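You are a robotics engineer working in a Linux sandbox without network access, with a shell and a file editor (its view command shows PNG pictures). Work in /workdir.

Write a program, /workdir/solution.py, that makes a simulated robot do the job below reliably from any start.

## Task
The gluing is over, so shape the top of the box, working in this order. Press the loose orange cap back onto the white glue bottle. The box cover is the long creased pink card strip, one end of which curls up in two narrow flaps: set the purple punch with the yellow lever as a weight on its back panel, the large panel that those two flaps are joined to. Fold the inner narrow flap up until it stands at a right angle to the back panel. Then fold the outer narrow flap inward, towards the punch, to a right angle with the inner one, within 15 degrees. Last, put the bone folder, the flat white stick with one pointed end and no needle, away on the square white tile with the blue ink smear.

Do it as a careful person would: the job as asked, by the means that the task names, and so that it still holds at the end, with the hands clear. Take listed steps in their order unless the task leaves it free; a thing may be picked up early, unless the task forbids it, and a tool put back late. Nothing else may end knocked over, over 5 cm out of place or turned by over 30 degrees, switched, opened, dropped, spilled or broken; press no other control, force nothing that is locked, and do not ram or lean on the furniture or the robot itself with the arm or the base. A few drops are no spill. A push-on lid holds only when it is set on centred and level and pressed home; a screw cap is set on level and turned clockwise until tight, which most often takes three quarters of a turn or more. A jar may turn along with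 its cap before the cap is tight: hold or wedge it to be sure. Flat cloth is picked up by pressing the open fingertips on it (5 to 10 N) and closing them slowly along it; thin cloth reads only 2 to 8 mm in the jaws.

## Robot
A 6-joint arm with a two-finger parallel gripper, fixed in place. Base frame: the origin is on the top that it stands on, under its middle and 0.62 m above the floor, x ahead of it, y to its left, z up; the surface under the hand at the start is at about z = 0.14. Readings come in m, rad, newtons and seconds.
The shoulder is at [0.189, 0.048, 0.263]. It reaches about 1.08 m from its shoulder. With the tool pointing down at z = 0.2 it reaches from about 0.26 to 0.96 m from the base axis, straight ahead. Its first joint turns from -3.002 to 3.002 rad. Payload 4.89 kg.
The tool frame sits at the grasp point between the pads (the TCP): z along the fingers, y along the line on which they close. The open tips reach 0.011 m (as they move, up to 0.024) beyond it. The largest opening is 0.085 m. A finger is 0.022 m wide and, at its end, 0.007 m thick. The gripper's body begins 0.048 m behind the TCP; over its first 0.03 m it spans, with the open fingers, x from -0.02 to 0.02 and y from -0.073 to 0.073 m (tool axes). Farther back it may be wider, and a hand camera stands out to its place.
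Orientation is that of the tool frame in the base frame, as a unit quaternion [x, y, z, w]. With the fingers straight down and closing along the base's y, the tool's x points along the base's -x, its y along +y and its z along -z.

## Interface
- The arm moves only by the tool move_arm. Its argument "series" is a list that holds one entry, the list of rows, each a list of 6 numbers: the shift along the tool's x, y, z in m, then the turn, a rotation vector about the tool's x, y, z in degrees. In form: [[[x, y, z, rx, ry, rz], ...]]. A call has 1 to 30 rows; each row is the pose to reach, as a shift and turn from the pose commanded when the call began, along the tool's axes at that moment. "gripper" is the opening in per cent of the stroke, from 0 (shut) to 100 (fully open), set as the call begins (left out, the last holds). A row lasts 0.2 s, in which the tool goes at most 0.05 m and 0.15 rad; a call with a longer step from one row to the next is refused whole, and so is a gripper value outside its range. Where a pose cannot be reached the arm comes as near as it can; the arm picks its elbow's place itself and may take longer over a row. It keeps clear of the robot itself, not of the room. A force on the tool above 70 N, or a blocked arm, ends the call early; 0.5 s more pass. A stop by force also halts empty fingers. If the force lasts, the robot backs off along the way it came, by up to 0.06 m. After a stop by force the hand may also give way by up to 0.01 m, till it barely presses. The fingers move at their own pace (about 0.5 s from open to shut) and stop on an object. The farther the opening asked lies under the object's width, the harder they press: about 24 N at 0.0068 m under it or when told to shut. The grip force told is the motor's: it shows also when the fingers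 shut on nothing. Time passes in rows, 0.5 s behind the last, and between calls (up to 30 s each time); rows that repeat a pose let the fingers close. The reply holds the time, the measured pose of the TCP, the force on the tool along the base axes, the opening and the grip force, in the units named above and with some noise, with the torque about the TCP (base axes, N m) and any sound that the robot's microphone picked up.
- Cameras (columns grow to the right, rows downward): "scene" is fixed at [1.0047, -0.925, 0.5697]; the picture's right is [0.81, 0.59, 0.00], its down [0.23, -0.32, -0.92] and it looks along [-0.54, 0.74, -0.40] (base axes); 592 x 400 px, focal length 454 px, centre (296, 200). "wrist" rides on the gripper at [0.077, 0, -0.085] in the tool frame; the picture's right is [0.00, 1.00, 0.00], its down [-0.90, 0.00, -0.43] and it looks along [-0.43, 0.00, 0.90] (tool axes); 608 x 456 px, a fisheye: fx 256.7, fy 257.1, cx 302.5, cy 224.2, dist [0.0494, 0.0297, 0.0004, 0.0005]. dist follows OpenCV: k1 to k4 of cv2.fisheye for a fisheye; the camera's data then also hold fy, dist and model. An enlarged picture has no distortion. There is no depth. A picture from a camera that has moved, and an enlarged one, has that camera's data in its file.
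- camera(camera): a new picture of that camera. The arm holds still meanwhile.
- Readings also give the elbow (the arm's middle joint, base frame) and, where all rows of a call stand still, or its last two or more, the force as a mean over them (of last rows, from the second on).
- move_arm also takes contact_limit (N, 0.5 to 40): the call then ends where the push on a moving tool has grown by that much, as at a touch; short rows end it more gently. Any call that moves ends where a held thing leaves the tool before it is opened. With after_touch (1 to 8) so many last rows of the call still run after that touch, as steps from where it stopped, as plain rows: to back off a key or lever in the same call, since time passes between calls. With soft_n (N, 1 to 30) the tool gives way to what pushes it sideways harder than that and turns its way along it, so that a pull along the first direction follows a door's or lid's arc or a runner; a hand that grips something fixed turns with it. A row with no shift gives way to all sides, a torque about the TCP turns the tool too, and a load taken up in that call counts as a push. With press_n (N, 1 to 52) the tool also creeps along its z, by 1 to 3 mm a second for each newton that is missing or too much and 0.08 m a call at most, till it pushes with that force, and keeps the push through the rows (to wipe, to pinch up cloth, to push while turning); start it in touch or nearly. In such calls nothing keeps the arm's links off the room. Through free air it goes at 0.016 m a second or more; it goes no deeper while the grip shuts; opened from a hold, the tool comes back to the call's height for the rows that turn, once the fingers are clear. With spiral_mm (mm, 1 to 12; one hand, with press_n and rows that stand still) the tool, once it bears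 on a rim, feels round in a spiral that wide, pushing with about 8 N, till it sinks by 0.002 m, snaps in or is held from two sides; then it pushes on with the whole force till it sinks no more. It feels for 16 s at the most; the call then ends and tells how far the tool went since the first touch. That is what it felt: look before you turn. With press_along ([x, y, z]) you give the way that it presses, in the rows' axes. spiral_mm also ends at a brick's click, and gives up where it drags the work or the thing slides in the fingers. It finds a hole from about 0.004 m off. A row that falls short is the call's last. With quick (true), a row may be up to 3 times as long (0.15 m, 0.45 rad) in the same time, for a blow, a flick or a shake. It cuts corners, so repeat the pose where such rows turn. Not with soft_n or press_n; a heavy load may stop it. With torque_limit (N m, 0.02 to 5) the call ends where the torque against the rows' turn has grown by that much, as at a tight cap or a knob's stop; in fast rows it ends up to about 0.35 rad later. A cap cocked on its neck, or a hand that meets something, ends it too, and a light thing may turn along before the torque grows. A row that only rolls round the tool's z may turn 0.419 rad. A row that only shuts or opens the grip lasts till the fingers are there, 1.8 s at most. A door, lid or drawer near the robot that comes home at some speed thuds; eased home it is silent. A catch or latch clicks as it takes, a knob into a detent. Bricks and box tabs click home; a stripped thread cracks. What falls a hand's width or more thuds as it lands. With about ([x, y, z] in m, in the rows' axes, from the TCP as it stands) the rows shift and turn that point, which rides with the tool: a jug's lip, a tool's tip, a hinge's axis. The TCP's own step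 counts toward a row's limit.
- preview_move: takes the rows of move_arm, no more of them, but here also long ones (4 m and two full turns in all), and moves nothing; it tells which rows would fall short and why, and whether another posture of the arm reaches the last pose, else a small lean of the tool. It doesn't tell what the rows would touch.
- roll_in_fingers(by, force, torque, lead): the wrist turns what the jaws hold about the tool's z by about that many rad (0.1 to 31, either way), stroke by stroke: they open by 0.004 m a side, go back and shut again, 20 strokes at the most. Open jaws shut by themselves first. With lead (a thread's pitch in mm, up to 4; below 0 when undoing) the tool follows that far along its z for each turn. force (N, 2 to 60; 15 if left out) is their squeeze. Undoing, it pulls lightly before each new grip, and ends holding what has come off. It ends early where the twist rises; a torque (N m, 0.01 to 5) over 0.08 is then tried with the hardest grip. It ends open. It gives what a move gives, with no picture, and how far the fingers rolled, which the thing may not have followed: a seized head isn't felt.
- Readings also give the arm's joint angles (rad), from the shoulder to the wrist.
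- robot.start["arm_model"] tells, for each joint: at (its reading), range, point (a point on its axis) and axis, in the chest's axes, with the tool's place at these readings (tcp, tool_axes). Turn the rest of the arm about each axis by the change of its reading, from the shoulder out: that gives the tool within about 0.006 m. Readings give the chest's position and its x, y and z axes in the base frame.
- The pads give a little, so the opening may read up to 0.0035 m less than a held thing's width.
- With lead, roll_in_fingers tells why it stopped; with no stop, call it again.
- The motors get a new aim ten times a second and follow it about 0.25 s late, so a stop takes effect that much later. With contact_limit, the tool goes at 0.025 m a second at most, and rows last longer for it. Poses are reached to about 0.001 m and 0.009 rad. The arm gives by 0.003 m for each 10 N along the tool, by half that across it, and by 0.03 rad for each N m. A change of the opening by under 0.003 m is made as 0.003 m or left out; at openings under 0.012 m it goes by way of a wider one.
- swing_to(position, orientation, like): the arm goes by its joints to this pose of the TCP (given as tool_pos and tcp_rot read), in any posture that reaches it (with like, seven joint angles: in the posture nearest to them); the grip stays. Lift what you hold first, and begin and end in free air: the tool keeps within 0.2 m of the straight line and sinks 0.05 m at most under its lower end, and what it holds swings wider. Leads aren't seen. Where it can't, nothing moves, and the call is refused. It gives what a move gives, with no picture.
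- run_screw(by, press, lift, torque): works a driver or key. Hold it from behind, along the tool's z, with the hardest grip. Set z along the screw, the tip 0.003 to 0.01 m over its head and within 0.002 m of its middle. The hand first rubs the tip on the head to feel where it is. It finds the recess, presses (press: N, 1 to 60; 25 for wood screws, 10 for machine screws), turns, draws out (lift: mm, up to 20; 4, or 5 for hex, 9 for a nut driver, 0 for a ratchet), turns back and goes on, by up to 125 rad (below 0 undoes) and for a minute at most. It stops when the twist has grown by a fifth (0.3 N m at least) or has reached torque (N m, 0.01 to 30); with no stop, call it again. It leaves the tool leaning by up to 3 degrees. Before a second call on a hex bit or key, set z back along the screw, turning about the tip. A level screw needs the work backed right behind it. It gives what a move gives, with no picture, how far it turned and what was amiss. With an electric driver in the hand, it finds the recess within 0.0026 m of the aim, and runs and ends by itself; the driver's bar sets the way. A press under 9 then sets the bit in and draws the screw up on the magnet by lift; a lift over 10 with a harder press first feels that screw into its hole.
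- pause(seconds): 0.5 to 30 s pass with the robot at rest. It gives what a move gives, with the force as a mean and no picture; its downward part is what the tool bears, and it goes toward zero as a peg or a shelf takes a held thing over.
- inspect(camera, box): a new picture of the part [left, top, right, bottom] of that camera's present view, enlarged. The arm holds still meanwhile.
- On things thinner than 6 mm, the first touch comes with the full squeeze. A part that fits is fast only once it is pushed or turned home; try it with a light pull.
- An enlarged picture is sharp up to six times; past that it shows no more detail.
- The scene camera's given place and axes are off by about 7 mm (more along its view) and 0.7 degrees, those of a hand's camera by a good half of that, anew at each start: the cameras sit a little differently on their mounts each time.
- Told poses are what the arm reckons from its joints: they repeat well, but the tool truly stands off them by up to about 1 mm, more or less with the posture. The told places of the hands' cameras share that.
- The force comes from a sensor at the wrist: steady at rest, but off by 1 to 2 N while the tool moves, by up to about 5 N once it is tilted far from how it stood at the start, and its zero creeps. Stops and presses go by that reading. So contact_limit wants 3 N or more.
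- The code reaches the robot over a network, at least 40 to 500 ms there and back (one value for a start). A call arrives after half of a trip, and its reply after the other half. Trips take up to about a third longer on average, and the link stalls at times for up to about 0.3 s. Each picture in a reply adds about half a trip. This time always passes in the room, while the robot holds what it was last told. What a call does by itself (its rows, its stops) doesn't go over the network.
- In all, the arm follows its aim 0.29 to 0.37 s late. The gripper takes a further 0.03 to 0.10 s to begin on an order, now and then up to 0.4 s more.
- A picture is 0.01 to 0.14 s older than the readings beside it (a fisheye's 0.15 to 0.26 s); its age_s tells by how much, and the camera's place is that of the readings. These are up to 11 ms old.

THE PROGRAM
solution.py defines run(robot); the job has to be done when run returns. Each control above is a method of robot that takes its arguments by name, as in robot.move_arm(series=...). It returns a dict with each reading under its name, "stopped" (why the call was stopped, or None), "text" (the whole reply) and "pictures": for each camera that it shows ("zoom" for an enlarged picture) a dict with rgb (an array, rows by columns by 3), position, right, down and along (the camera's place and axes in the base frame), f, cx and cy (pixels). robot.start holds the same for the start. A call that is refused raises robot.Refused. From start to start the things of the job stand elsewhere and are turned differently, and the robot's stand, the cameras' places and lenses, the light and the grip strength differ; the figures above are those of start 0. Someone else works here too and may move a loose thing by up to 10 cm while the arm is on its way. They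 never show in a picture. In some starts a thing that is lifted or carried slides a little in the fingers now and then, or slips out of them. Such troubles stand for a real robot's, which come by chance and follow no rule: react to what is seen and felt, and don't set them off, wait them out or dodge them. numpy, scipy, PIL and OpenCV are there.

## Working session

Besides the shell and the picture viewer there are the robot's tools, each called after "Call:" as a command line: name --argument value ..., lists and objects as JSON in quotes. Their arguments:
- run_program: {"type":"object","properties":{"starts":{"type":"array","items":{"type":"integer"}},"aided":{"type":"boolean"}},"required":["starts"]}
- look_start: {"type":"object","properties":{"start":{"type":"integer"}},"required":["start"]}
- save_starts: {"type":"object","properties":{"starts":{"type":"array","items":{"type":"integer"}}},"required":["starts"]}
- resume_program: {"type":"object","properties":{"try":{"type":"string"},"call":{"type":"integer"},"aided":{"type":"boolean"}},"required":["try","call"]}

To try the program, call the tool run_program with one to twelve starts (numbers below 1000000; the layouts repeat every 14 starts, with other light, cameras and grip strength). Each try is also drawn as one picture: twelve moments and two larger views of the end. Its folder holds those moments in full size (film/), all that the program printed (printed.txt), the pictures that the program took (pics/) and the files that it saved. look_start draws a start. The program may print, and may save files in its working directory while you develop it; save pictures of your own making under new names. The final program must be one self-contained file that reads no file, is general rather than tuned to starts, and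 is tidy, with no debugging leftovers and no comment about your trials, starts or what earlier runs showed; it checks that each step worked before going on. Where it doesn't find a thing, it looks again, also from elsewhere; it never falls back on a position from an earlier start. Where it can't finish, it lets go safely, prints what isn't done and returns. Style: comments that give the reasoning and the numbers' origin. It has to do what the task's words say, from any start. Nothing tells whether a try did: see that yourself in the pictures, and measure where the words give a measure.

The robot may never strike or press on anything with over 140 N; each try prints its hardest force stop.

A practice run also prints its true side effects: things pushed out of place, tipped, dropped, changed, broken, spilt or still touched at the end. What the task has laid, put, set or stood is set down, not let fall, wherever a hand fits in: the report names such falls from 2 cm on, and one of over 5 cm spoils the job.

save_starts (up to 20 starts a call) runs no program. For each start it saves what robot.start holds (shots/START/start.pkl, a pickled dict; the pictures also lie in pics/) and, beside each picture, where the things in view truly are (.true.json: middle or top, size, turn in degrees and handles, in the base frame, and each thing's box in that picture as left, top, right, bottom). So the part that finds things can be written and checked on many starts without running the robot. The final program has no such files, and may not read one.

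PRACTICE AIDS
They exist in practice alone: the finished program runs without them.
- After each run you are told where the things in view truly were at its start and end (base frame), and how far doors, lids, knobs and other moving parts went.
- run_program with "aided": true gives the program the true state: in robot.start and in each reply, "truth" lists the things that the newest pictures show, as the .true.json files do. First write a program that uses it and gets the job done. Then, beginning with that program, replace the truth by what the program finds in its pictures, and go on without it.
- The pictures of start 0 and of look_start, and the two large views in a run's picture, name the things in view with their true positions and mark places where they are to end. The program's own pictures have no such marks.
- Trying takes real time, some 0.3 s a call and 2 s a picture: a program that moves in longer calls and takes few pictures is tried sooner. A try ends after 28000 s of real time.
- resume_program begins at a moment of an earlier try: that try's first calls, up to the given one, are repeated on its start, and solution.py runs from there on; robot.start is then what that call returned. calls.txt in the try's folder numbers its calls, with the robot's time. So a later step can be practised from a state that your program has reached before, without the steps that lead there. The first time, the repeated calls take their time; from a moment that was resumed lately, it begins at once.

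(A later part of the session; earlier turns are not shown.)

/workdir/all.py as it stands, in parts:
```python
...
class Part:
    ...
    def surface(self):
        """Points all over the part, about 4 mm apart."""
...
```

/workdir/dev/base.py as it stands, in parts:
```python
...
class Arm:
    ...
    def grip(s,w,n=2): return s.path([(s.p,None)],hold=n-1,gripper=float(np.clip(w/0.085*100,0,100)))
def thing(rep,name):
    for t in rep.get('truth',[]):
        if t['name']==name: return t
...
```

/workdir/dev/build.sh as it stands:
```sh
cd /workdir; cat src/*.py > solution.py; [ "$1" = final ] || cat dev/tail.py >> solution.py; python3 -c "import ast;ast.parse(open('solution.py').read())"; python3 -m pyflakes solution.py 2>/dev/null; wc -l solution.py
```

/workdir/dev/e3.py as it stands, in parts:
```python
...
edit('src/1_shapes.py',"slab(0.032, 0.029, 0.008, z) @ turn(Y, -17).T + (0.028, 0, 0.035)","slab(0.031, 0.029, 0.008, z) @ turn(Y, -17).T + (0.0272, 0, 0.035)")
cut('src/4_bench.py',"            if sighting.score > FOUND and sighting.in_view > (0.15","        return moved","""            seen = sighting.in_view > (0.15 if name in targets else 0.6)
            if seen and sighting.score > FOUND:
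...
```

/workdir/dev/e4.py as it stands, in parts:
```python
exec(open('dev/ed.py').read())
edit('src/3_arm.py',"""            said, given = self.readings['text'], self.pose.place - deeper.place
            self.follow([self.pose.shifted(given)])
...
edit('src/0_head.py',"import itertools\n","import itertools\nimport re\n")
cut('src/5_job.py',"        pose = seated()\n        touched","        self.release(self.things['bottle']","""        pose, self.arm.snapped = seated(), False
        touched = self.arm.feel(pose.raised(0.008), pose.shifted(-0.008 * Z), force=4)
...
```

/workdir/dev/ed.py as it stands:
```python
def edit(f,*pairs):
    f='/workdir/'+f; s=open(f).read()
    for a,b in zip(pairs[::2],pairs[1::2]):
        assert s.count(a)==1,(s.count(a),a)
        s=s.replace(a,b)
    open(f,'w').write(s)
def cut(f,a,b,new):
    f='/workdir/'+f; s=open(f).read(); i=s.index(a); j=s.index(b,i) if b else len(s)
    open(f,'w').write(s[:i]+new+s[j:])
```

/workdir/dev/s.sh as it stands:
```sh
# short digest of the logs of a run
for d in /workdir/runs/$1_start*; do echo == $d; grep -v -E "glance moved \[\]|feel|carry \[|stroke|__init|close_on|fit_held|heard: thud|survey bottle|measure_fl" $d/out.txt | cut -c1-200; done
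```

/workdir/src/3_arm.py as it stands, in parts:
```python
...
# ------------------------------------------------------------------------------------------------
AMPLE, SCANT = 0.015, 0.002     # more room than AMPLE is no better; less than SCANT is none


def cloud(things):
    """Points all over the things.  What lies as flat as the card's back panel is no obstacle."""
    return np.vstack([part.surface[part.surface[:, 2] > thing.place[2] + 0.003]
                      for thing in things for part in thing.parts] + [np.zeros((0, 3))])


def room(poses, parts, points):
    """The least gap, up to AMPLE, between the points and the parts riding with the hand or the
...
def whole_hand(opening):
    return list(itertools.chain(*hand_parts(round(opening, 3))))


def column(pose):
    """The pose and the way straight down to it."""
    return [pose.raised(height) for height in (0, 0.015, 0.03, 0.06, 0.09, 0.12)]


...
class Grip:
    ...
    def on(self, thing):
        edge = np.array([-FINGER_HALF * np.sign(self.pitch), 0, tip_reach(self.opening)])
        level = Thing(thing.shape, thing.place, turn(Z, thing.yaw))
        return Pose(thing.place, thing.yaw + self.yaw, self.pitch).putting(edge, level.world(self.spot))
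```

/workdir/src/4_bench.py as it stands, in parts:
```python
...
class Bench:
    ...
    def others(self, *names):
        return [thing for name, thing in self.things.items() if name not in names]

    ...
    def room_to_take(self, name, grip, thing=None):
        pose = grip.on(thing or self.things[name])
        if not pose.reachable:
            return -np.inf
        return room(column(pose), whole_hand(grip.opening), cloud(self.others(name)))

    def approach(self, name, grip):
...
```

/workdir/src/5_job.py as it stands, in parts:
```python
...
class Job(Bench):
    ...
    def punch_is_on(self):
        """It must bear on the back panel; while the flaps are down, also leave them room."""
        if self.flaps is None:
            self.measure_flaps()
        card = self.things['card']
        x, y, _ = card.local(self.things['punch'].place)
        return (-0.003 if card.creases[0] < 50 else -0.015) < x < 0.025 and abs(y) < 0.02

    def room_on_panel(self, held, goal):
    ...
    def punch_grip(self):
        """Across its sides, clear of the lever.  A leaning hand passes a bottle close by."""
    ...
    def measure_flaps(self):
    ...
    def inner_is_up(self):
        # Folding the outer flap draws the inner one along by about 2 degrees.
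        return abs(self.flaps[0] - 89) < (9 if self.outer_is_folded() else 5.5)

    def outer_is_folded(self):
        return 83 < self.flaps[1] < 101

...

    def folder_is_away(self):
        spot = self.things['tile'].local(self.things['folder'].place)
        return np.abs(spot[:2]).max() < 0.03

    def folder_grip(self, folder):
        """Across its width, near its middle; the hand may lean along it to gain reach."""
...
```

Call:
run_program --starts '[19,22,27,28,29,30]' --aided true

```text
start 19: the program ran to its end; ended at 1017 s after 363 calls; force stops 0; side effects: bone folder was let fall 3 cm into its place; picture: runs/018_start19/film.png
truly, at the start (base frame, m): glue bottle middle [0.67, -0.235, 0.206], turned -136.0 degrees; corner punch middle [0.648, -0.37, 0.155], turned -154.0 degrees; box cover back panel top [0.65, -0.47, 0.141], turned 90.0 degrees; box top flap middle [0.588, -0.47, 0.147], turned to 21.9 degrees (shut 90.0, open 0.0); flowered closing flap middle [0.569, -0.47, 0.166], turned to 57.0 degrees (shut 90.0, open 0.0); bone folder middle [0.678, -0.607, 0.143], turned -39.0 degrees; ink mixing tile middle [0.547, -0.083, 0.144], turned -22.0 degrees; ink blending tool middle [0.49, 0.055, 0.172], turned 0.0 degrees; plywood coaster blank middle [0.565, 0.055, 0.142], turned -4.0 degrees; word sticker middle [0.761, 0.057, 0.198], turned -19.0 degrees; word sticker middle [0.749, 0.024, 0.177], turned -19.0 degrees; spray bottle cap middle [0.822, -0.094, 0.246], turned 150.0 degrees; rubber stamp middle [0.415, 0.055, 0.167], turned -6.0 degrees; ink pad middle [0.51, 0.145, 0.146], turned 0.0 degrees; sticker card middle [0.791, 0.014, 0.179], turned -19.0 degrees; wet wipe pack middle [0.722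, -0.102, 0.15]
truly, at the end (base frame, m): glue bottle middle [0.671, -0.235, 0.206], turned -136.0 degrees; corner punch middle [0.655, -0.47, 0.156], turned -91.0 degrees; box cover back panel top [0.652, -0.47, 0.141], turned 90.0 degrees; box top flap middle [0.607, -0.47, 0.158], turned to 91.8 degrees (shut 90.0, open 0.0); flowered closing flap middle [0.62, -0.47, 0.175], turned to 88.7 degrees (shut 90.0, open 0.0); bone folder middle [0.542, -0.123, 0.15], turned -51.0 degrees; ink mixing tile middle [0.547, -0.083, 0.144], turned -22.0 degrees; corner punch lever middle [0.683, -0.471, 0.175], turned to -0.0 degrees (shut 0.0, open 30.0); box cover middle [0.652, -0.47, 0.14], turned 90.0 degrees; box bottom flap middle [0.716, -0.47, 0.142], turned to 5.0 degrees (shut 90.0, open 0.0); box front flap middle [0.777, -0.47, 0.157], turned to 11.8 degrees (shut 90.0, open 0.0); cork piercing mat middle [0.41, -0.335, 0.143], turned 2.0 degrees; gift card blank middle [0.547, -0.196, 0.14], turned 4.0 degrees; gift card blank middle [0.479, -0.2, 0.14], turned 1.0 degrees; gift card blank middle [0.411, -0.196, 0.14], turned -3.0 degrees; gift card blank middle [0.343, -0.2, 0.14], turned 2.0 degrees
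truly, parts that move: box top flap turns from 90 (shut) to 0 (open) degrees: 21.9 at the start, 21.8 to 91.8 on the way, 91.8 at the end; flowered closing flap turns from 90 (shut) to 0 (open) degrees: 57 at the start, 57 to 88.7 on the way, 88.7 at the end; corner punch lever turns from 0 (shut) to 30 (open) degrees: -0 at the start, -0 to -0 on the way, -0 at the end; spray button slides from 0 (shut) to 6 (open) mm: -0 at the start, -0 to -0 on the way, -0 at the end; box front flap turns from 90 (shut) to 0 (open) degrees: 12 at the start, 11.8 to 12 on the way, 11.8 at the end; box bottom flap turns from 90 (shut) to 0 (open) degrees: 5.4 at the start, 5 to 5.4 on the way, 5 at the end; greeting card front turns from 0 (shut) to 180 (open) degrees: 32 at the start, 32 to 32 on the way, 32 at the end
Not done: put the bone folder on the tile

start 22: the program ran to its end; ended at 550 s after 199 calls; force stops 0; side effects: none; picture: runs/018_start22/film.png
truly, at the start (base frame, m): glue bottle middle [0.731, -0.398, 0.206], turned -23.0 degrees; corner punch middle [0.701, -0.218, 0.155], turned 100.0 degrees; box cover back panel top [0.7, -0.47, 0.141], turned 90.0 degrees; box top flap middle [0.638, -0.47, 0.147], turned to 21.9 degrees (shut 90.0, open 0.0); flowered closing flap middle [0.619, -0.47, 0.166], turned to 57.0 degrees (shut 90.0, open 0.0); bone folder middle [0.771, -0.611, 0.143], turned 20.0 degrees; ink mixing tile middle [0.598, -0.069, 0.144], turned -35.0 degrees; greeting card front middle [0.419, -0.065, 0.161], turned to 32.0 degrees (shut 0.0, open 180.0); ink blending tool middle [0.54, 0.055, 0.172], turned 0.0 degrees; folded greeting card middle [0.425, -0.065, 0.14], turned 3.0 degrees; gift card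 blank middle [0.529, -0.2, 0.14], turned 1.0 degrees; rubber stamp middle [0.465, 0.055, 0.167], turned -6.0 degrees; gift card blank middle [0.597, -0.196, 0.14], turned 4.0 degrees; gift card blank middle [0.461, -0.196, 0.14], turned -3.0 degrees; corner punch lever middle [0.674, -0.223, 0.174], turned to -0.0 degrees (shut 0.0, open 30.0); plywood coaster blank middle [0.615, 0.055, 0.142], turned -4.0 degrees
truly, at the end (base frame, m): glue bottle middle [0.731, -0.398, 0.206], turned -23.0 degrees; corner punch middle [0.698, -0.456, 0.156], turned -72.0 degrees; box cover back panel top [0.702, -0.471, 0.141], turned 90.0 degrees; box top flap middle [0.655, -0.471, 0.158], turned to 89.6 degrees (shut 90.0, open 0.0); flowered closing flap middle [0.668, -0.471, 0.176], turned to 88.5 degrees (shut 90.0, open 0.0); bone folder middle [0.603, -0.07, 0.15], turned 175.0 degrees; ink mixing tile middle [0.598, -0.069, 0.144], turned -35.0 degrees; glue bottle cap middle [0.731, -0.398, 0.262], turned 1.0 degrees; corner punch lever middle [0.723, -0.448, 0.175], turned to -0.0 degrees (shut 0.0, open 30.0); box cover middle [0.702, -0.471, 0.14], turned 90.0 degrees; box bottom flap middle [0.765, -0.47, 0.142], turned to 5.1 degrees (shut 90.0, open 0.0); box front flap middle [0.826, -0.47, 0.157], turned to 11.9 degrees (shut 90.0, open 0.0); cork piercing mat middle [0.46, -0.335, 0.143], turned 2.0 degrees; gift card blank middle [0.598, -0.196, 0.14], turned 4.0 degrees; gift card blank middle [0.529, -0.2, 0.14], turned 1.0 degrees; gift card blank middle [0.461, -0.196, 0.14], turned -3.0 degrees
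truly, parts that move: box top flap turns from 90 (shut) to 0 (open) degrees: 21.9 at the start, 21.9 to 89.6 on the way, 89.6 at the end; flowered closing flap turns from 90 (shut) to 0 (open) degrees: 57 at the start, 57 to 88.5 on the way, 88.5 at the end; greeting card front turns from 0 (shut) to 180 (open) degrees: 32 at the start, 32 to 32 on the way, 32 at the end; corner punch lever turns from 0 (shut) to 30 (open) degrees: -0 at the start, -0 to -0 on the way, -0 at the end; spray button slides from 0 (shut) to 6 (open) mm: -0 at the start, -0 to -0 on the way, -0 at the end; box bottom flap turns from 90 (shut) to 0 (open) degrees: 5.4 at the start, 5.1 to 5.4 on the way, 5.1 at the end; box front flap turns from 90 (shut) to 0 (open) degrees: 12 at the start, 11.9 to 12 on the way, 11.9 at the end
All steps are done.

start 27: the program ran to its end; ended at 602 s after 222 calls; force stops 0; side effects: bone folder tipped; picture: runs/018_start27/film.png
truly, at the start (base frame, m): glue bottle middle [0.7, -0.371, 0.206], turned -41.0 degrees; corner punch middle [0.607, -0.313, 0.155], turned -142.0 degrees; box cover back panel top [0.65, -0.47, 0.141], turned 90.0 degrees; box top flap middle [0.588, -0.47, 0.148], turned to 22.0 degrees (shut 90.0, open 0.0); flowered closing flap middle [0.57, -0.47, 0.167], turned to 57.0 degrees (shut 90.0, open 0.0); bone folder middle [0.529, -0.559, 0.143], turned -139.0 degrees; ink mixing tile middle [0.572, -0.091, 0.144], turned 156.0 degrees; ink blending tool middle [0.49, 0.055, 0.172], turned 0.0 degrees; rubber stamp middle [0.415, 0.055, 0.167], turned -6.0 degrees; rubber stamp middle [0.345, 0.055, 0.167], turned 4.0 degrees; ink pad middle [0.375, 0.145, 0.146], turned 0.0 degrees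; ink pad middle [0.51, 0.145, 0.146], turned 0.0 degrees; greeting card front middle [0.369, -0.065, 0.161], turned to 32.0 degrees (shut 0.0, open 180.0); plywood coaster blank middle [0.565, 0.055, 0.142], turned -4.0 degrees; folded greeting card middle [0.375, -0.065, 0.14], turned 3.0 degrees; blue ink pad lid middle [0.375, 0.217, 0.142], turned to 180.0 degrees (shut 0.0, open 180.0)
truly, at the end (base frame, m): glue bottle middle [0.701, -0.372, 0.206], turned -41.0 degrees; corner punch middle [0.655, -0.478, 0.156], turned -86.0 degrees; box cover back panel top [0.654, -0.478, 0.141], turned 95.0 degrees; box top flap middle [0.607, -0.482, 0.158], turned to 86.0 degrees (shut 90.0, open 0.0); flowered closing flap middle [0.618, -0.481, 0.177], turned to 87.4 degrees (shut 90.0, open 0.0); bone folder middle [0.571, -0.091, 0.15], turned 126.0 degrees; ink mixing tile middle [0.572, -0.091, 0.144], turned 156.0 degrees; glue bottle cap middle [0.701, -0.372, 0.262], turned 0.0 degrees; corner punch lever middle [0.682, -0.476, 0.175], turned to -0.0 degrees (shut 0.0, open 30.0); box cover middle [0.654, -0.478, 0.14], turned 95.0 degrees; box bottom flap middle [0.717, -0.473, 0.141], turned to 1.4 degrees (shut 90.0, open 0.0); box front flap middle [0.779, -0.467, 0.151], turned to 11.4 degrees (shut 90.0, open 0.0); cork piercing mat middle [0.41, -0.335, 0.143], turned 2.0 degrees; gift card blank middle [0.55, -0.199, 0.14], turned 4.0 degrees; gift card blank middle [0.478, -0.2, 0.14], turned 0.0 degrees; gift card blank middle [0.411, -0.196, 0.14], turned -3.0 degrees
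truly, parts that move: box top flap turns from 90 (shut) to 0 (open) degrees: 22 at the start, 3.5 to 86 on the way, 86 at the end; flowered closing flap turns from 90 (shut) to 0 (open) degrees: 57 at the start, 57 to 87.4 on the way, 87.4 at the end; greeting card front turns from 0 (shut) to 180 (open) degrees: 32 at the start, 32 to 32 on the way, 32 at the end; blue ink pad lid turns from 0 (shut) to 180 (open) degrees: 180 at the start, 180 to 180 on the way, 180 at the end; corner punch lever turns from 0 (shut) to 30 (open) degrees: -0 at the start, -0 to -0 on the way, -0 at the end; spray button slides from 0 (shut) to 6 (open) mm: -0 at the start, -0 to -0 on the way, -0 at the end; box front flap turns from 90 (shut) to 0 (open) degrees: 12 at the start, 11.4 to 12 on the way, 11.4 at the end; box bottom flap turns from 90 (shut) to 0 (open) degrees: 5.8 at the start, 0 to 5.8 on the way, 1.4 at the end
All steps are done.

start 28: the program ran to its end; ended at 503 s after 203 calls; force stops 0; side effects: none; picture: runs/018_start28/film.png
truly, at the start (base frame, m): glue bottle middle [0.727, -0.264, 0.206], turned 100.0 degrees; corner punch middle [0.685, -0.376, 0.155], turned -34.0 degrees; box cover back panel top [0.65, -0.47, 0.141], turned 90.0 degrees; box top flap middle [0.588, -0.47, 0.147], turned to 21.9 degrees (shut 90.0, open 0.0); flowered closing flap middle [0.569, -0.47, 0.166], turned to 57.0 degrees (shut 90.0, open 0.0); bone folder middle [0.707, -0.532, 0.143], turned -177.0 degrees; ink mixing tile middle [0.547, -0.067, 0.144], turned -98.0 degrees
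truly, at the end (base frame, m): glue bottle middle [0.728, -0.266, 0.206], turned 101.0 degrees; corner punch middle [0.666, -0.459, 0.156], turned -177.0 degrees; box cover back panel top [0.651, -0.47, 0.141], turned 90.0 degrees; box top flap middle [0.605, -0.47, 0.158], turned to 89.6 degrees (shut 90.0, open 0.0); flowered closing flap middle [0.618, -0.47, 0.175], turned to 90.2 degrees (shut 90.0, open 0.0); bone folder middle [0.547, -0.068, 0.15], turned -8.0 degrees; ink mixing tile middle [0.547, -0.067, 0.144], turned -98.0 degrees; corner punch lever middle [0.667, -0.486, 0.175], turned to -0.0 degrees (shut 0.0, open 30.0); box cover middle [0.651, -0.47, 0.14], turned 90.0 degrees; box bottom flap middle [0.715, -0.469, 0.14], turned to 0.0 degrees (shut 90.0, open 0.0); glue bottle cap middle [0.728, -0.266, 0.262], turned 0.0 degrees; box front flap middle [0.777, -0.469, 0.15], turned to 12.6 degrees (shut 90.0, open 0.0); cork piercing mat middle [0.41, -0.335, 0.143], turned 2.0 degrees; gift card blank middle [0.547, -0.196, 0.14], turned 4.0 degrees; gift card blank middle [0.479, -0.2, 0.14], turned 1.0 degrees; gift card blank middle [0.411, -0.196, 0.14], turned -3.0 degrees
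truly, parts that move: box top flap turns from 90 (shut) to 0 (open) degrees: 21.9 at the start, 21.9 to 89.6 on the way, 89.6 at the end; flowered closing flap turns from 90 (shut) to 0 (open) degrees: 57 at the start, 57 to 90.2 on the way, 90.2 at the end; corner punch lever turns from 0 (shut) to 30 (open) degrees: -0 at the start, -0 to -0 on the way, -0 at the end; spray button slides from 0 (shut) to 6 (open) mm: -0 at the start, -0 to -0 on the way, -0 at the end; box front flap turns from 90 (shut) to 0 (open) degrees: 12 at the start, 12 to 12.6 on the way, 12.6 at the end; box bottom flap turns from 90 (shut) to 0 (open) degrees: 5.4 at the start, -0 to 5.4 on the way, 0 at the end; greeting card front turns from 0 (shut) to 180 (open) degrees: 32 at the start, 32 to 32 on the way, 32 at the end
All steps are done.

start 29: the program ran to its end; ended at 532 s after 219 calls; force stops 0; side effects: none; picture: runs/018_start29/film.png
truly, at the start (base frame, m): glue bottle middle [0.83, -0.22, 0.206], turned -159.0 degrees; corner punch middle [0.68, -0.315, 0.155], turned -28.0 degrees; box cover back panel top [0.7, -0.47, 0.141], turned 90.0 degrees; box top flap middle [0.638, -0.47, 0.147], turned to 21.9 degrees (shut 90.0, open 0.0); flowered closing flap middle [0.619, -0.47, 0.166], turned to 57.0 degrees (shut 90.0, open 0.0); bone folder middle [0.894, -0.586, 0.143], turned 148.0 degrees; ink mixing tile middle [0.599, -0.051, 0.144], turned -86.0 degrees; ink blending tool middle [0.54, 0.055, 0.172], turned 0.0 degrees; rubber stamp middle [0.465, 0.055, 0.167], turned -6.0 degrees; ink pad middle [0.56, 0.145, 0.146], turned 0.0 degrees; ink pad middle [0.425, 0.145, 0.146], turned 0.0 degrees; rubber stamp middle [0.395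, 0.055, 0.167], turned 4.0 degrees; plywood coaster blank middle [0.615, 0.055, 0.142], turned -4.0 degrees; red ink pad lid middle [0.56, 0.217, 0.142], turned to 180.0 degrees (shut 0.0, open 180.0); blue ink pad lid middle [0.425, 0.217, 0.142], turned to 180.0 degrees (shut 0.0, open 180.0); greeting card front middle [0.419, -0.065, 0.161], turned to 32.0 degrees (shut 0.0, open 180.0)
truly, at the end (base frame, m): glue bottle middle [0.83, -0.22, 0.206], turned -159.0 degrees; corner punch middle [0.708, -0.472, 0.156], turned -90.0 degrees; box cover back panel top [0.704, -0.471, 0.141], turned 90.0 degrees; box top flap middle [0.658, -0.472, 0.158], turned to 88.9 degrees (shut 90.0, open 0.0); flowered closing flap middle [0.67, -0.471, 0.176], turned to 88.0 degrees (shut 90.0, open 0.0); bone folder middle [0.6, -0.051, 0.15], turned -26.0 degrees; ink mixing tile middle [0.599, -0.051, 0.144], turned -86.0 degrees; corner punch lever middle [0.735, -0.472, 0.175], turned to -0.0 degrees (shut 0.0, open 30.0); box cover middle [0.704, -0.471, 0.14], turned 90.0 degrees; box bottom flap middle [0.767, -0.471, 0.142], turned to 4.8 degrees (shut 90.0, open 0.0); box front flap middle [0.829, -0.471, 0.156], turned to 11.8 degrees (shut 90.0, open 0.0); cork piercing mat middle [0.46, -0.335, 0.143], turned 2.0 degrees; glue bottle cap middle [0.83, -0.22, 0.262], turned 0.0 degrees; gift card blank middle [0.597, -0.196, 0.14], turned 4.0 degrees; gift card blank middle [0.529, -0.2, 0.14], turned 1.0 degrees; gift card blank middle [0.461, -0.196, 0.14], turned -3.0 degrees
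truly, parts that move: box top flap turns from 90 (shut) to 0 (open) degrees: 21.9 at the start, 21.9 to 88.9 on the way, 88.9 at the end; flowered closing flap turns from 90 (shut) to 0 (open) degrees: 57 at the start, 57 to 88 on the way, 88 at the end; red ink pad lid turns from 0 (shut) to 180 (open) degrees: 180 at the start, 180 to 180 on the way, 180 at the end; blue ink pad lid turns from 0 (shut) to 180 (open) degrees: 180 at the start, 180 to 180 on the way, 180 at the end; greeting card front turns from 0 (shut) to 180 (open) degrees: 32 at the start, 32 to 32 on the way, 32 at the end; corner punch lever turns from 0 (shut) to 30 (open) degrees: -0 at the start, -0 to -0 on the way, -0 at the end; spray button slides from 0 (shut) to 6 (open) mm: -0 at the start, -0 to -0 on the way, -0 at the end; box bottom flap turns from 90 (shut) to 0 (open) degrees: 5.4 at the start, 4.8 to 5.4 on the way, 4.8 at the end
All steps are done.

start 30: the program ran to its end; ended at 505 s after 217 calls; force stops 0; side effects: none; picture: runs/018_start30/film.png
truly, at the start (base frame, m): glue bottle middle [0.738, -0.22, 0.206], turned -10.0 degrees; corner punch middle [0.631, -0.233, 0.155], turned -153.0 degrees; box cover back panel top [0.65, -0.47, 0.141], turned 90.0 degrees; box top flap middle [0.588, -0.47, 0.147], turned to 21.9 degrees (shut 90.0, open 0.0); flowered closing flap middle [0.569, -0.47, 0.166], turned to 57.0 degrees (shut 90.0, open 0.0); bone folder middle [0.553, -0.523, 0.143], turned 88.0 degrees; ink mixing tile middle [0.484, -0.094, 0.144], turned -13.0 degrees; cork piercing mat middle [0.41, -0.335, 0.143], turned 2.0 degrees; gift card blank middle [0.343, -0.2, 0.14], turned 2.0 degrees; gift card blank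 middle [0.411, -0.196, 0.14], turned -3.0 degrees; gift card blank middle [0.479, -0.2, 0.14], turned 1.0 degrees; greeting card front middle [0.369, -0.065, 0.161], turned to 32.0 degrees (shut 0.0, open 180.0); folded greeting card middle [0.375, -0.065, 0.14], turned 3.0 degrees; gift card blank middle [0.547, -0.196, 0.14], turned 4.0 degrees
truly, at the end (base frame, m): glue bottle middle [0.738, -0.22, 0.206], turned -10.0 degrees; corner punch middle [0.66, -0.481, 0.156], turned -91.0 degrees; box cover back panel top [0.655, -0.481, 0.141], turned 90.0 degrees; box top flap middle [0.608, -0.481, 0.158], turned to 88.8 degrees (shut 90.0, open 0.0); flowered closing flap middle [0.621, -0.481, 0.176], turned to 88.8 degrees (shut 90.0, open 0.0); bone folder middle [0.484, -0.096, 0.151], turned -148.0 degrees; ink mixing tile middle [0.484, -0.094, 0.144], turned -13.0 degrees; corner punch lever middle [0.687, -0.482, 0.175], turned to -0.0 degrees (shut 0.0, open 30.0); box cover middle [0.655, -0.481, 0.14], turned 90.0 degrees; box bottom flap middle [0.718, -0.48, 0.142], turned to 4.3 degrees (shut 90.0, open 0.0); box front flap middle [0.78, -0.48, 0.155], turned to 11.4 degrees (shut 90.0, open 0.0); glue bottle cap middle [0.738, -0.22, 0.262], turned 0.0 degrees; cork piercing mat middle [0.41, -0.335, 0.143], turned 2.0 degrees; gift card blank middle [0.549, -0.199, 0.14], turned 4.0 degrees; gift card blank middle [0.479, -0.2, 0.14], turned 1.0 degrees; gift card blank middle [0.411, -0.196, 0.14], turned -3.0 degrees
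truly, parts that move: box top flap turns from 90 (shut) to 0 (open) degrees: 21.9 at the start, 21.7 to 88.8 on the way, 88.8 at the end; flowered closing flap turns from 90 (shut) to 0 (open) degrees: 57 at the start, 57 to 88.8 on the way, 88.8 at the end; greeting card front turns from 0 (shut) to 180 (open) degrees: 32 at the start, 32 to 32 on the way, 32 at the end; corner punch lever turns from 0 (shut) to 30 (open) degrees: -0 at the start, -0 to -0 on the way, -0 at the end; spray button slides from 0 (shut) to 6 (open) mm: -0 at the start, -0 to -0 on the way, -0 at the end; box front flap turns from 90 (shut) to 0 (open) degrees: 12 at the start, 11.4 to 12 on the way, 11.4 at the end; box bottom flap turns from 90 (shut) to 0 (open) degrees: 5.4 at the start, 4.3 to 5.4 on the way, 4.3 at the end
All steps are done.
```

```bash
cd /workdir && sh dev/s.sh 018 | grep -v -E "forced$|heard: snap" | cut -c1-150
```

```text
== /workdir/runs/018_start19
   SLIDE 56 144.1 punch [ 1.9 -0.8 38.7  0. ] [0.6547, -0.4363, 0.1991]
FORCED punch 0.039
   SLIDE 58 147.4 punch [ 3.5 32.2 38.8  0. ] [0.6569, -0.469, 0.1993]
   SLIDE 88 223.8 punch [-0.3  0.3  0.7  3. ] [0.6579, -0.4692, 0.1994]
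   SLIDE 137 340.2 folder [-1.9  0.9  2.6  0. ] [0.5369, -0.1376, 0.2054]
   SLIDE 139 343.1 folder [-2.4 -0.8 33.   0. ] [0.5403, -0.1178, 0.2038]
FORCED folder 0.032
   SLIDE 141 346.4 folder [-28.2 -28.3  33.7   0. ] [0.5451, -0.0807, 0.2046]
put the bone folder on the tile: the fingers cannot get at the folder
put the bone folder on the tile: the fingers cannot get at the folder
put the bone folder on the tile: the fingers cannot get at the folder
put the bone folder on the tile: the fingers cannot get at the folder
put the bone folder on the tile: the fingers cannot get at the folder
put the bone folder on the tile: the fingers cannot get at the folder
put the bone folder on the tile: the fingers cannot get at the folder
put the bone folder on the tile: the fingers cannot get at the folder
put the bone folder on the tile: the fingers cannot get at the folder
put the bone folder on the tile: the fingers cannot get at the folder
put the bone folder on the tile: the fingers cannot get at the folder
Not done: put the bone folder on the tile
== /workdir/runs/018_start22
   SLIDE 58 162.7 punch [ 1.5 -2.1 40.2 -2. ] [0.6933, -0.4539, 0.2048]
FORCED punch 0.021
   SLIDE 60 166.4 punch [ 5.8 18.  39.9 -2. ] [0.7066, -0.4702, 0.2044]
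   SLIDE 120 335.9 folder [13.7  2.5 31.1  4. ] [0.588, -0.1505, 0.2081]
FORCED folder 0.074
   SLIDE 122 339.4 folder [40.  28.6 19.9  4. ] [0.5953, -0.1122, 0.2088]
   SLIDE 154 429.3 folder [-2.4 -5.8 39.5  1. ] [0.5973, -0.1732, 0.2047]
FORCED folder 0.148
   SLIDE 156 432.8 folder [-6.6 -7.9 39.5  1. ] [0.6006, -0.1631, 0.205]
All steps are done.
== /workdir/runs/018_start27
   SLIDE 48 134.2 punch [  1.5 -11.8  39.8   2. ] [0.6261, -0.4179, 0.2012]
FORCED punch 0.056
   SLIDE 50 137.8 punch [11.  23.1 39.5  2. ] [0.6325, -0.4513, 0.2011]
 73 glance moved ['folder'] punch(1.4 -0.1 -1.1 y2 tilt 2/2) 
set the punch on the back panel: planning anew, as the folder moved
   SLIDE 132 355.4 folder [ 0.2  0.9 37.9  4. ] [0.5547, -0.1861, 0.206]
FORCED folder 0.102
   SLIDE 134 359.1 folder [-30.7  27.2  37.    4. ] [0.5641, -0.1461, 0.2049]
   SLIDE 166 452.6 folder [ 17.3  -1.9  37.6 172. ] [0.5518, -0.1625, 0.2027]
FORCED folder 0.065
   SLIDE 168 456.1 folder [ 46.7 -15.5  38.6 172. ] [0.5595, -0.1301, 0.2027]
193 glance moved ['folder'] folder(2.1 1.5 -5.3 y-0 tilt 0/176) 
put the bone folder on the tile: planning anew, as the folder moved
All steps are done.
== /workdir/runs/018_start28
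   TRUTH 50 127.2 corner punch now [0.736, -0.357, 0.155] by [0.051 0.019 0.   ] tilt 0
 51 glance moved ['punch'] punch(-2.7 -4.0 -1.6 y2) 
set the punch on the back panel: planning anew, as the punch moved
   SLIDE 62 151.8 punch [-2.  -0.1 38.8  0. ] [0.6652, -0.4559, 0.1991]
FORCED punch 0.023
   SLIDE 64 154.7 punch [11.4 10.2 39.6  0. ] [0.6553, -0.4693, 0.1999]
   STOP 122 stopped in row 13: the held thing left the tool; the commanded pose is now the measured one
   SLIDE 122 301.7 folder [-29.5  -1.1  40.4   0. ] [0.5076, -0.5273, 0.2033]
FORCED folder 0.066
put the bone folder on the tile: row 1 steps farther than a row can; nothing moved
   SLIDE 156 389.5 folder [ 0.3 -0.7 35.2  4. ] [0.5356, -0.1478, 0.205]
FORCED folder 0.078
   SLIDE 158 392.6 folder [-26.1 -28.8  34.3   4. ] [0.5422, -0.1098, 0.2032]
All steps are done.
== /workdir/runs/018_start29
   SLIDE 57 140.8 punch [-1.9 -5.  38.8  0. ] [0.6995, -0.4302, 0.2003]
FORCED punch 0.032
   SLIDE 59 143.8 punch [ 4.3 33.4 39.3  0. ] [0.7056, -0.4692, 0.2005]
   SLIDE 140 335.9 folder [17.2  2.2 29.2  3. ] [0.5855, -0.1297, 0.206]
FORCED folder 0.08
   SLIDE 142 338.9 folder [-8.3 26.8 46.5  3. ] [0.5908, -0.0901, 0.2062]
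   SLIDE 174 423.3 folder [ 1.5 -3.4 39.5  0. ] [0.5664, -0.1521, 0.2044]
FORCED folder 0.169
   SLIDE 176 426.3 folder [ 7.1 -6.  39.4  0. ] [0.5662, -0.1412, 0.2045]
All steps are done.
== /workdir/runs/018_start30
   SLIDE 48 119.0 punch [  6.5 -14.8  37.4   1. ] [0.6472, -0.4107, 0.1988]
FORCED punch 0.068
   SLIDE 50 121.9 punch [11.4 25.  36.9  1. ] [0.652, -0.4505, 0.1996]
   SLIDE 82 201.1 punch [-0.1 -0.2  0.2  3. ] [0.6592, -0.4813, 0.1614]
   TRUTH 96 228.6 bone folder now [0.489, -0.512, 0.143] by [-0.064  0.011  0.   ] tilt 0
   TRUTH 97 235.2 bone folder now [0.47, -0.509, 0.143] by [-0.019  0.003  0.   ] tilt 0
108 glance moved ['folder'] card(0.3 -0.1 -0.9 y0 86.4/85.8 52.9/57.0) 
fold the outer flap inward: planning anew, as the folder moved
   SLIDE 138 321.8 folder [ 7.7  0.1 40.6  0. ] [0.5874, -0.1723, 0.2057]
FORCED folder 0.122
   SLIDE 140 324.9 folder [ -3.9 -34.8  39.4   0. ] [0.5584, -0.1491, 0.2045]
   SLIDE 172 402.2 folder [ 0.1  0.3 42.8  0. ] [0.5824, -0.1753, 0.208]
FORCED folder 0.121
   SLIDE 174 405.3 folder [ -9.  -29.1  42.3   0. ] [0.5593, -0.155, 0.2075]
All steps are done.
```

```bash
cd /workdir && cat > /tmp/e.py <<'E'
exec(open('/workdir/dev/ed.py').read())
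edit('src/4_bench.py',"""        pose = grip.on(thing or self.things[name])
        if not pose.reachable:
            return -np.inf
        return room(column(pose), whole_hand(grip.opening), cloud(self.others(name)))
""","""        thing = thing or self.things[name]
        pose, points = grip.on(thing), cloud(self.others(name))
        if not pose.reachable:
            return -np.inf
        # What it lies on is not in the way.
        points = points[points[:, 2] > thing.place[2] + FLAT]
        return room(column(pose), whole_hand(grip.opening), points)
""")
edit('src/3_arm.py','''    """Points all over the things.  What lies as flat as the card's back panel is no obstacle."""
    return np.vstack([part.surface[part.surface[:, 2] > thing.place[2] + 0.003]''','''    """Points all over the things, as far as they can be in the way."""
    return np.vstack([part.surface[part.surface[:, 2] > thing.place[2] + FLAT]''',
"less than SCANT is none\n","less than SCANT is none\nFLAT = 0.003                    # what lies as flat as the card's back panel is no obstacle\n")
edit('src/5_job.py',"""            self.measure_flaps()
        card = self.things['card']
        x, y, _""","""            self.measure_flaps()
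        if 'punch' in self.fallen and self.punch_grip():
            return False        # what fell into its place is set down properly
        card = self.things['card']
        x, y, _""","""    def folder_is_away(self):
""","""    def folder_is_away(self):
        if 'folder' in self.fallen and self.folder_grip(self.things['folder']):
            return False        # what fell into its place is set down properly
""","""        return abs(self.flaps[0] - 89) < (9 if self.outer_is_folded() else 5.5)""","""        return 85 < self.flaps[0] < (98 if self.outer_is_folded() else 94)""")
E
python3 /tmp/e.py; sh dev/build.sh final; awk 'length>100{print FILENAME":"FNR": "$0}' src/*.py; grep -E "measure_fl" runs/018_start27/out.txt
```

```text
1526 solution.py
src/1_shapes.py:64:         return (grid - height * self.faces[0][heights.argmax(axis=1)])[np.abs(height[:, 0]) < 0.0025]
src/1_shapes.py:107: BOTTLE_PARTS = [Part('label', lathe((0.0165, 0.001), (0.0175, 0.004), (0.0175, 0.082), (0.011, 0.094))),
src/1_shapes.py:126:                for colour, heights in (('white', (0.004, FOLDER_HEIGHT - 0.001)), (None, (0, 0.003)))],
src/1_shapes.py:189:                           [(s * gap, tip), (s * (gap + 0.007), tip), (s * (gap + 0.013), tip - 0.007),
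src/2_vision.py:5:     """The mask grown through the `maybe` pixels, by up to 20 px, as far as the nearest real edges."""
src/2_vision.py:43:     inner, outer = (cv2.GaussianBlur(image * zone[..., None], (0, 0), 1.5) / (weight[..., None] + 1e-9)
src/2_vision.py:60:     """The wrist camera's mount error (shift and turn in its own axes), and gains for its colours."""
src/2_vision.py:101:         """Weights that blend a convex part's corners into points about 3 px apart on its outline."""
src/2_vision.py:110:         at = np.interp(np.linspace(0, length[-1], count, endpoint=False), length, np.arange(len(ring)))
src/2_vision.py:223:     """For each coloured part, the weights of its outline points that the picture should show as an edge
src/2_vision.py:344:     sightings = [fit(replace(card, creases=np.r_[stage, card.creases[2:]]), pictures, ways, neighbours)
src/3_arm.py:38:         return heading(wrist) - np.degrees(np.arcsin(SIDE_STEP / max(np.hypot(*wrist[:2]), SIDE_STEP)))
src/3_arm.py:74:         start, end = (np.r_[pose.place, pose.bearing + pose.twist, pose.pitch] for pose in (one, two))
src/3_arm.py:107:                      *Rotation.from_matrix(hand.axes.T @ pose.axes).as_rotvec(degrees=True).tolist()]
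src/3_arm.py:199:         return Pose(thing.place, thing.yaw + self.yaw, self.pitch).putting(edge, level.world(self.spot))
src/4_bench.py:18:           (0.60, -0.30, 0.22, 0, -25), (0.62, -0.32, 0.23, -90, -10), (0.60, -0.36, 0.24, -170, 10)],
src/4_bench.py:198:             thing = replace(thing, axes=Rotation.align_vectors([Y], [across])[0].as_matrix() @ thing.axes)
src/4_bench.py:254:                         options.append((cost + 0.001 * (turned is first), ([first, via, last], shadow)))
src/5_job.py:108:         """On the back panel, 20 mm from the hinge to leave the flaps free, the lever away from them."""
src/5_job.py:112:                  for x in (0.002, 0.006, 0.012) for y in (-0.008, 0, 0.008) for yaw in range(-90, 91, 30)]
src/5_job.py:131:                           Grip(np.array([edge, 0, 0.010 - 2e-4 * abs(pitch)]), yaw, pitch, FULL_OPENING)))
src/5_job.py:156:         ray = turn(Y, 12 - CAMERA_SLANT) @ Z    # 12 degrees off the camera's axis: clear of the tips
src/5_job.py:159:                       Pose(target, card.yaw + side * yaw, pitch).putting(CAMERA + distance * ray, target))
src/5_job.py:160:                      for yaw in range(20, 121, 10) for pitch in (-30, -15, 0) for distance in (0.18, 0.24)]
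src/5_job.py:195:                          [hand.putting(tip, card.world(HINGE + spot + aside * Y)) for spot in spots]))
src/5_job.py:215:         self.overbend[flap] = float(np.clip(self.overbend[flap] + short - np.clip(short, -5, 5), 0, 20))
src/5_job.py:294:             grip = Grip(np.array([x, side * (FOLDER_WIDTH / 2 + 0.012), 0.0015]), side * 90, pitch, 0)
src/5_job.py:312:         self.arm.follow(between([self.arm.pose, self.arm.pose.shifted(draw)], 0.005), contact_limit=10)
src/5_job.py:323:                    for length in (0, 0.02, 0.04, 0.06, 0.08) for way in range(0, 360 if length else 1, 30)]
src/5_job.py:339:             points.append(spots[self.maybe_solid(plan, height) & (off > TILE_SIDE / 2) & (off < 0.2)])
src/5_job.py:350:             near = sum(np.sum(part.heights(pose.local(clutter)).max(axis=1) < 0.02) for part in parts)
src/5_job.py:352:                             + 1e-5 * abs(pose.bearing + pose.twist - self.arm.pose.bearing - self.arm.pose.twist), goal))
src/5_job.py:353:         return choose(options, lambda goal: room(column(pose_for(held, goal)), parts, cloud(self.others('tile')))
 37 measure_flaps card(0.7 -0.1 -0.8 y0 24.6/22.0 52.7/57.0) 
 70 measure_flaps card(-1.9 1.0 -2.8 y0 13.4/4.3 51.0/57.7) 
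 93 measure_flaps card(-1.0 -0.4 -0.8 y-0 19.2/16.9 58.3/57.7) 
107 measure_flaps card(0.8 -0.3 -0.8 y0 84.2/83.7 58.9/60.7) 
120 measure_flaps card(0.7 -0.2 -0.8 y-0 85.9/86.0 85.3/87.4) 
154 measure_flaps card(0.5 -0.2 -0.8 y-0 86.0/86.0 85.6/87.4) 
188 measure_flaps card(0.7 -0.3 -0.8 y-0 85.8/86.0 85.0/87.4) 
199 measure_flaps card(0.4 -0.1 -0.8 y-0 85.6/86.0 84.1/87.4) 
221 measure_flaps card(0.6 -0.2 -0.8 y-0 85.8/86.0 85.3/87.4) 
```

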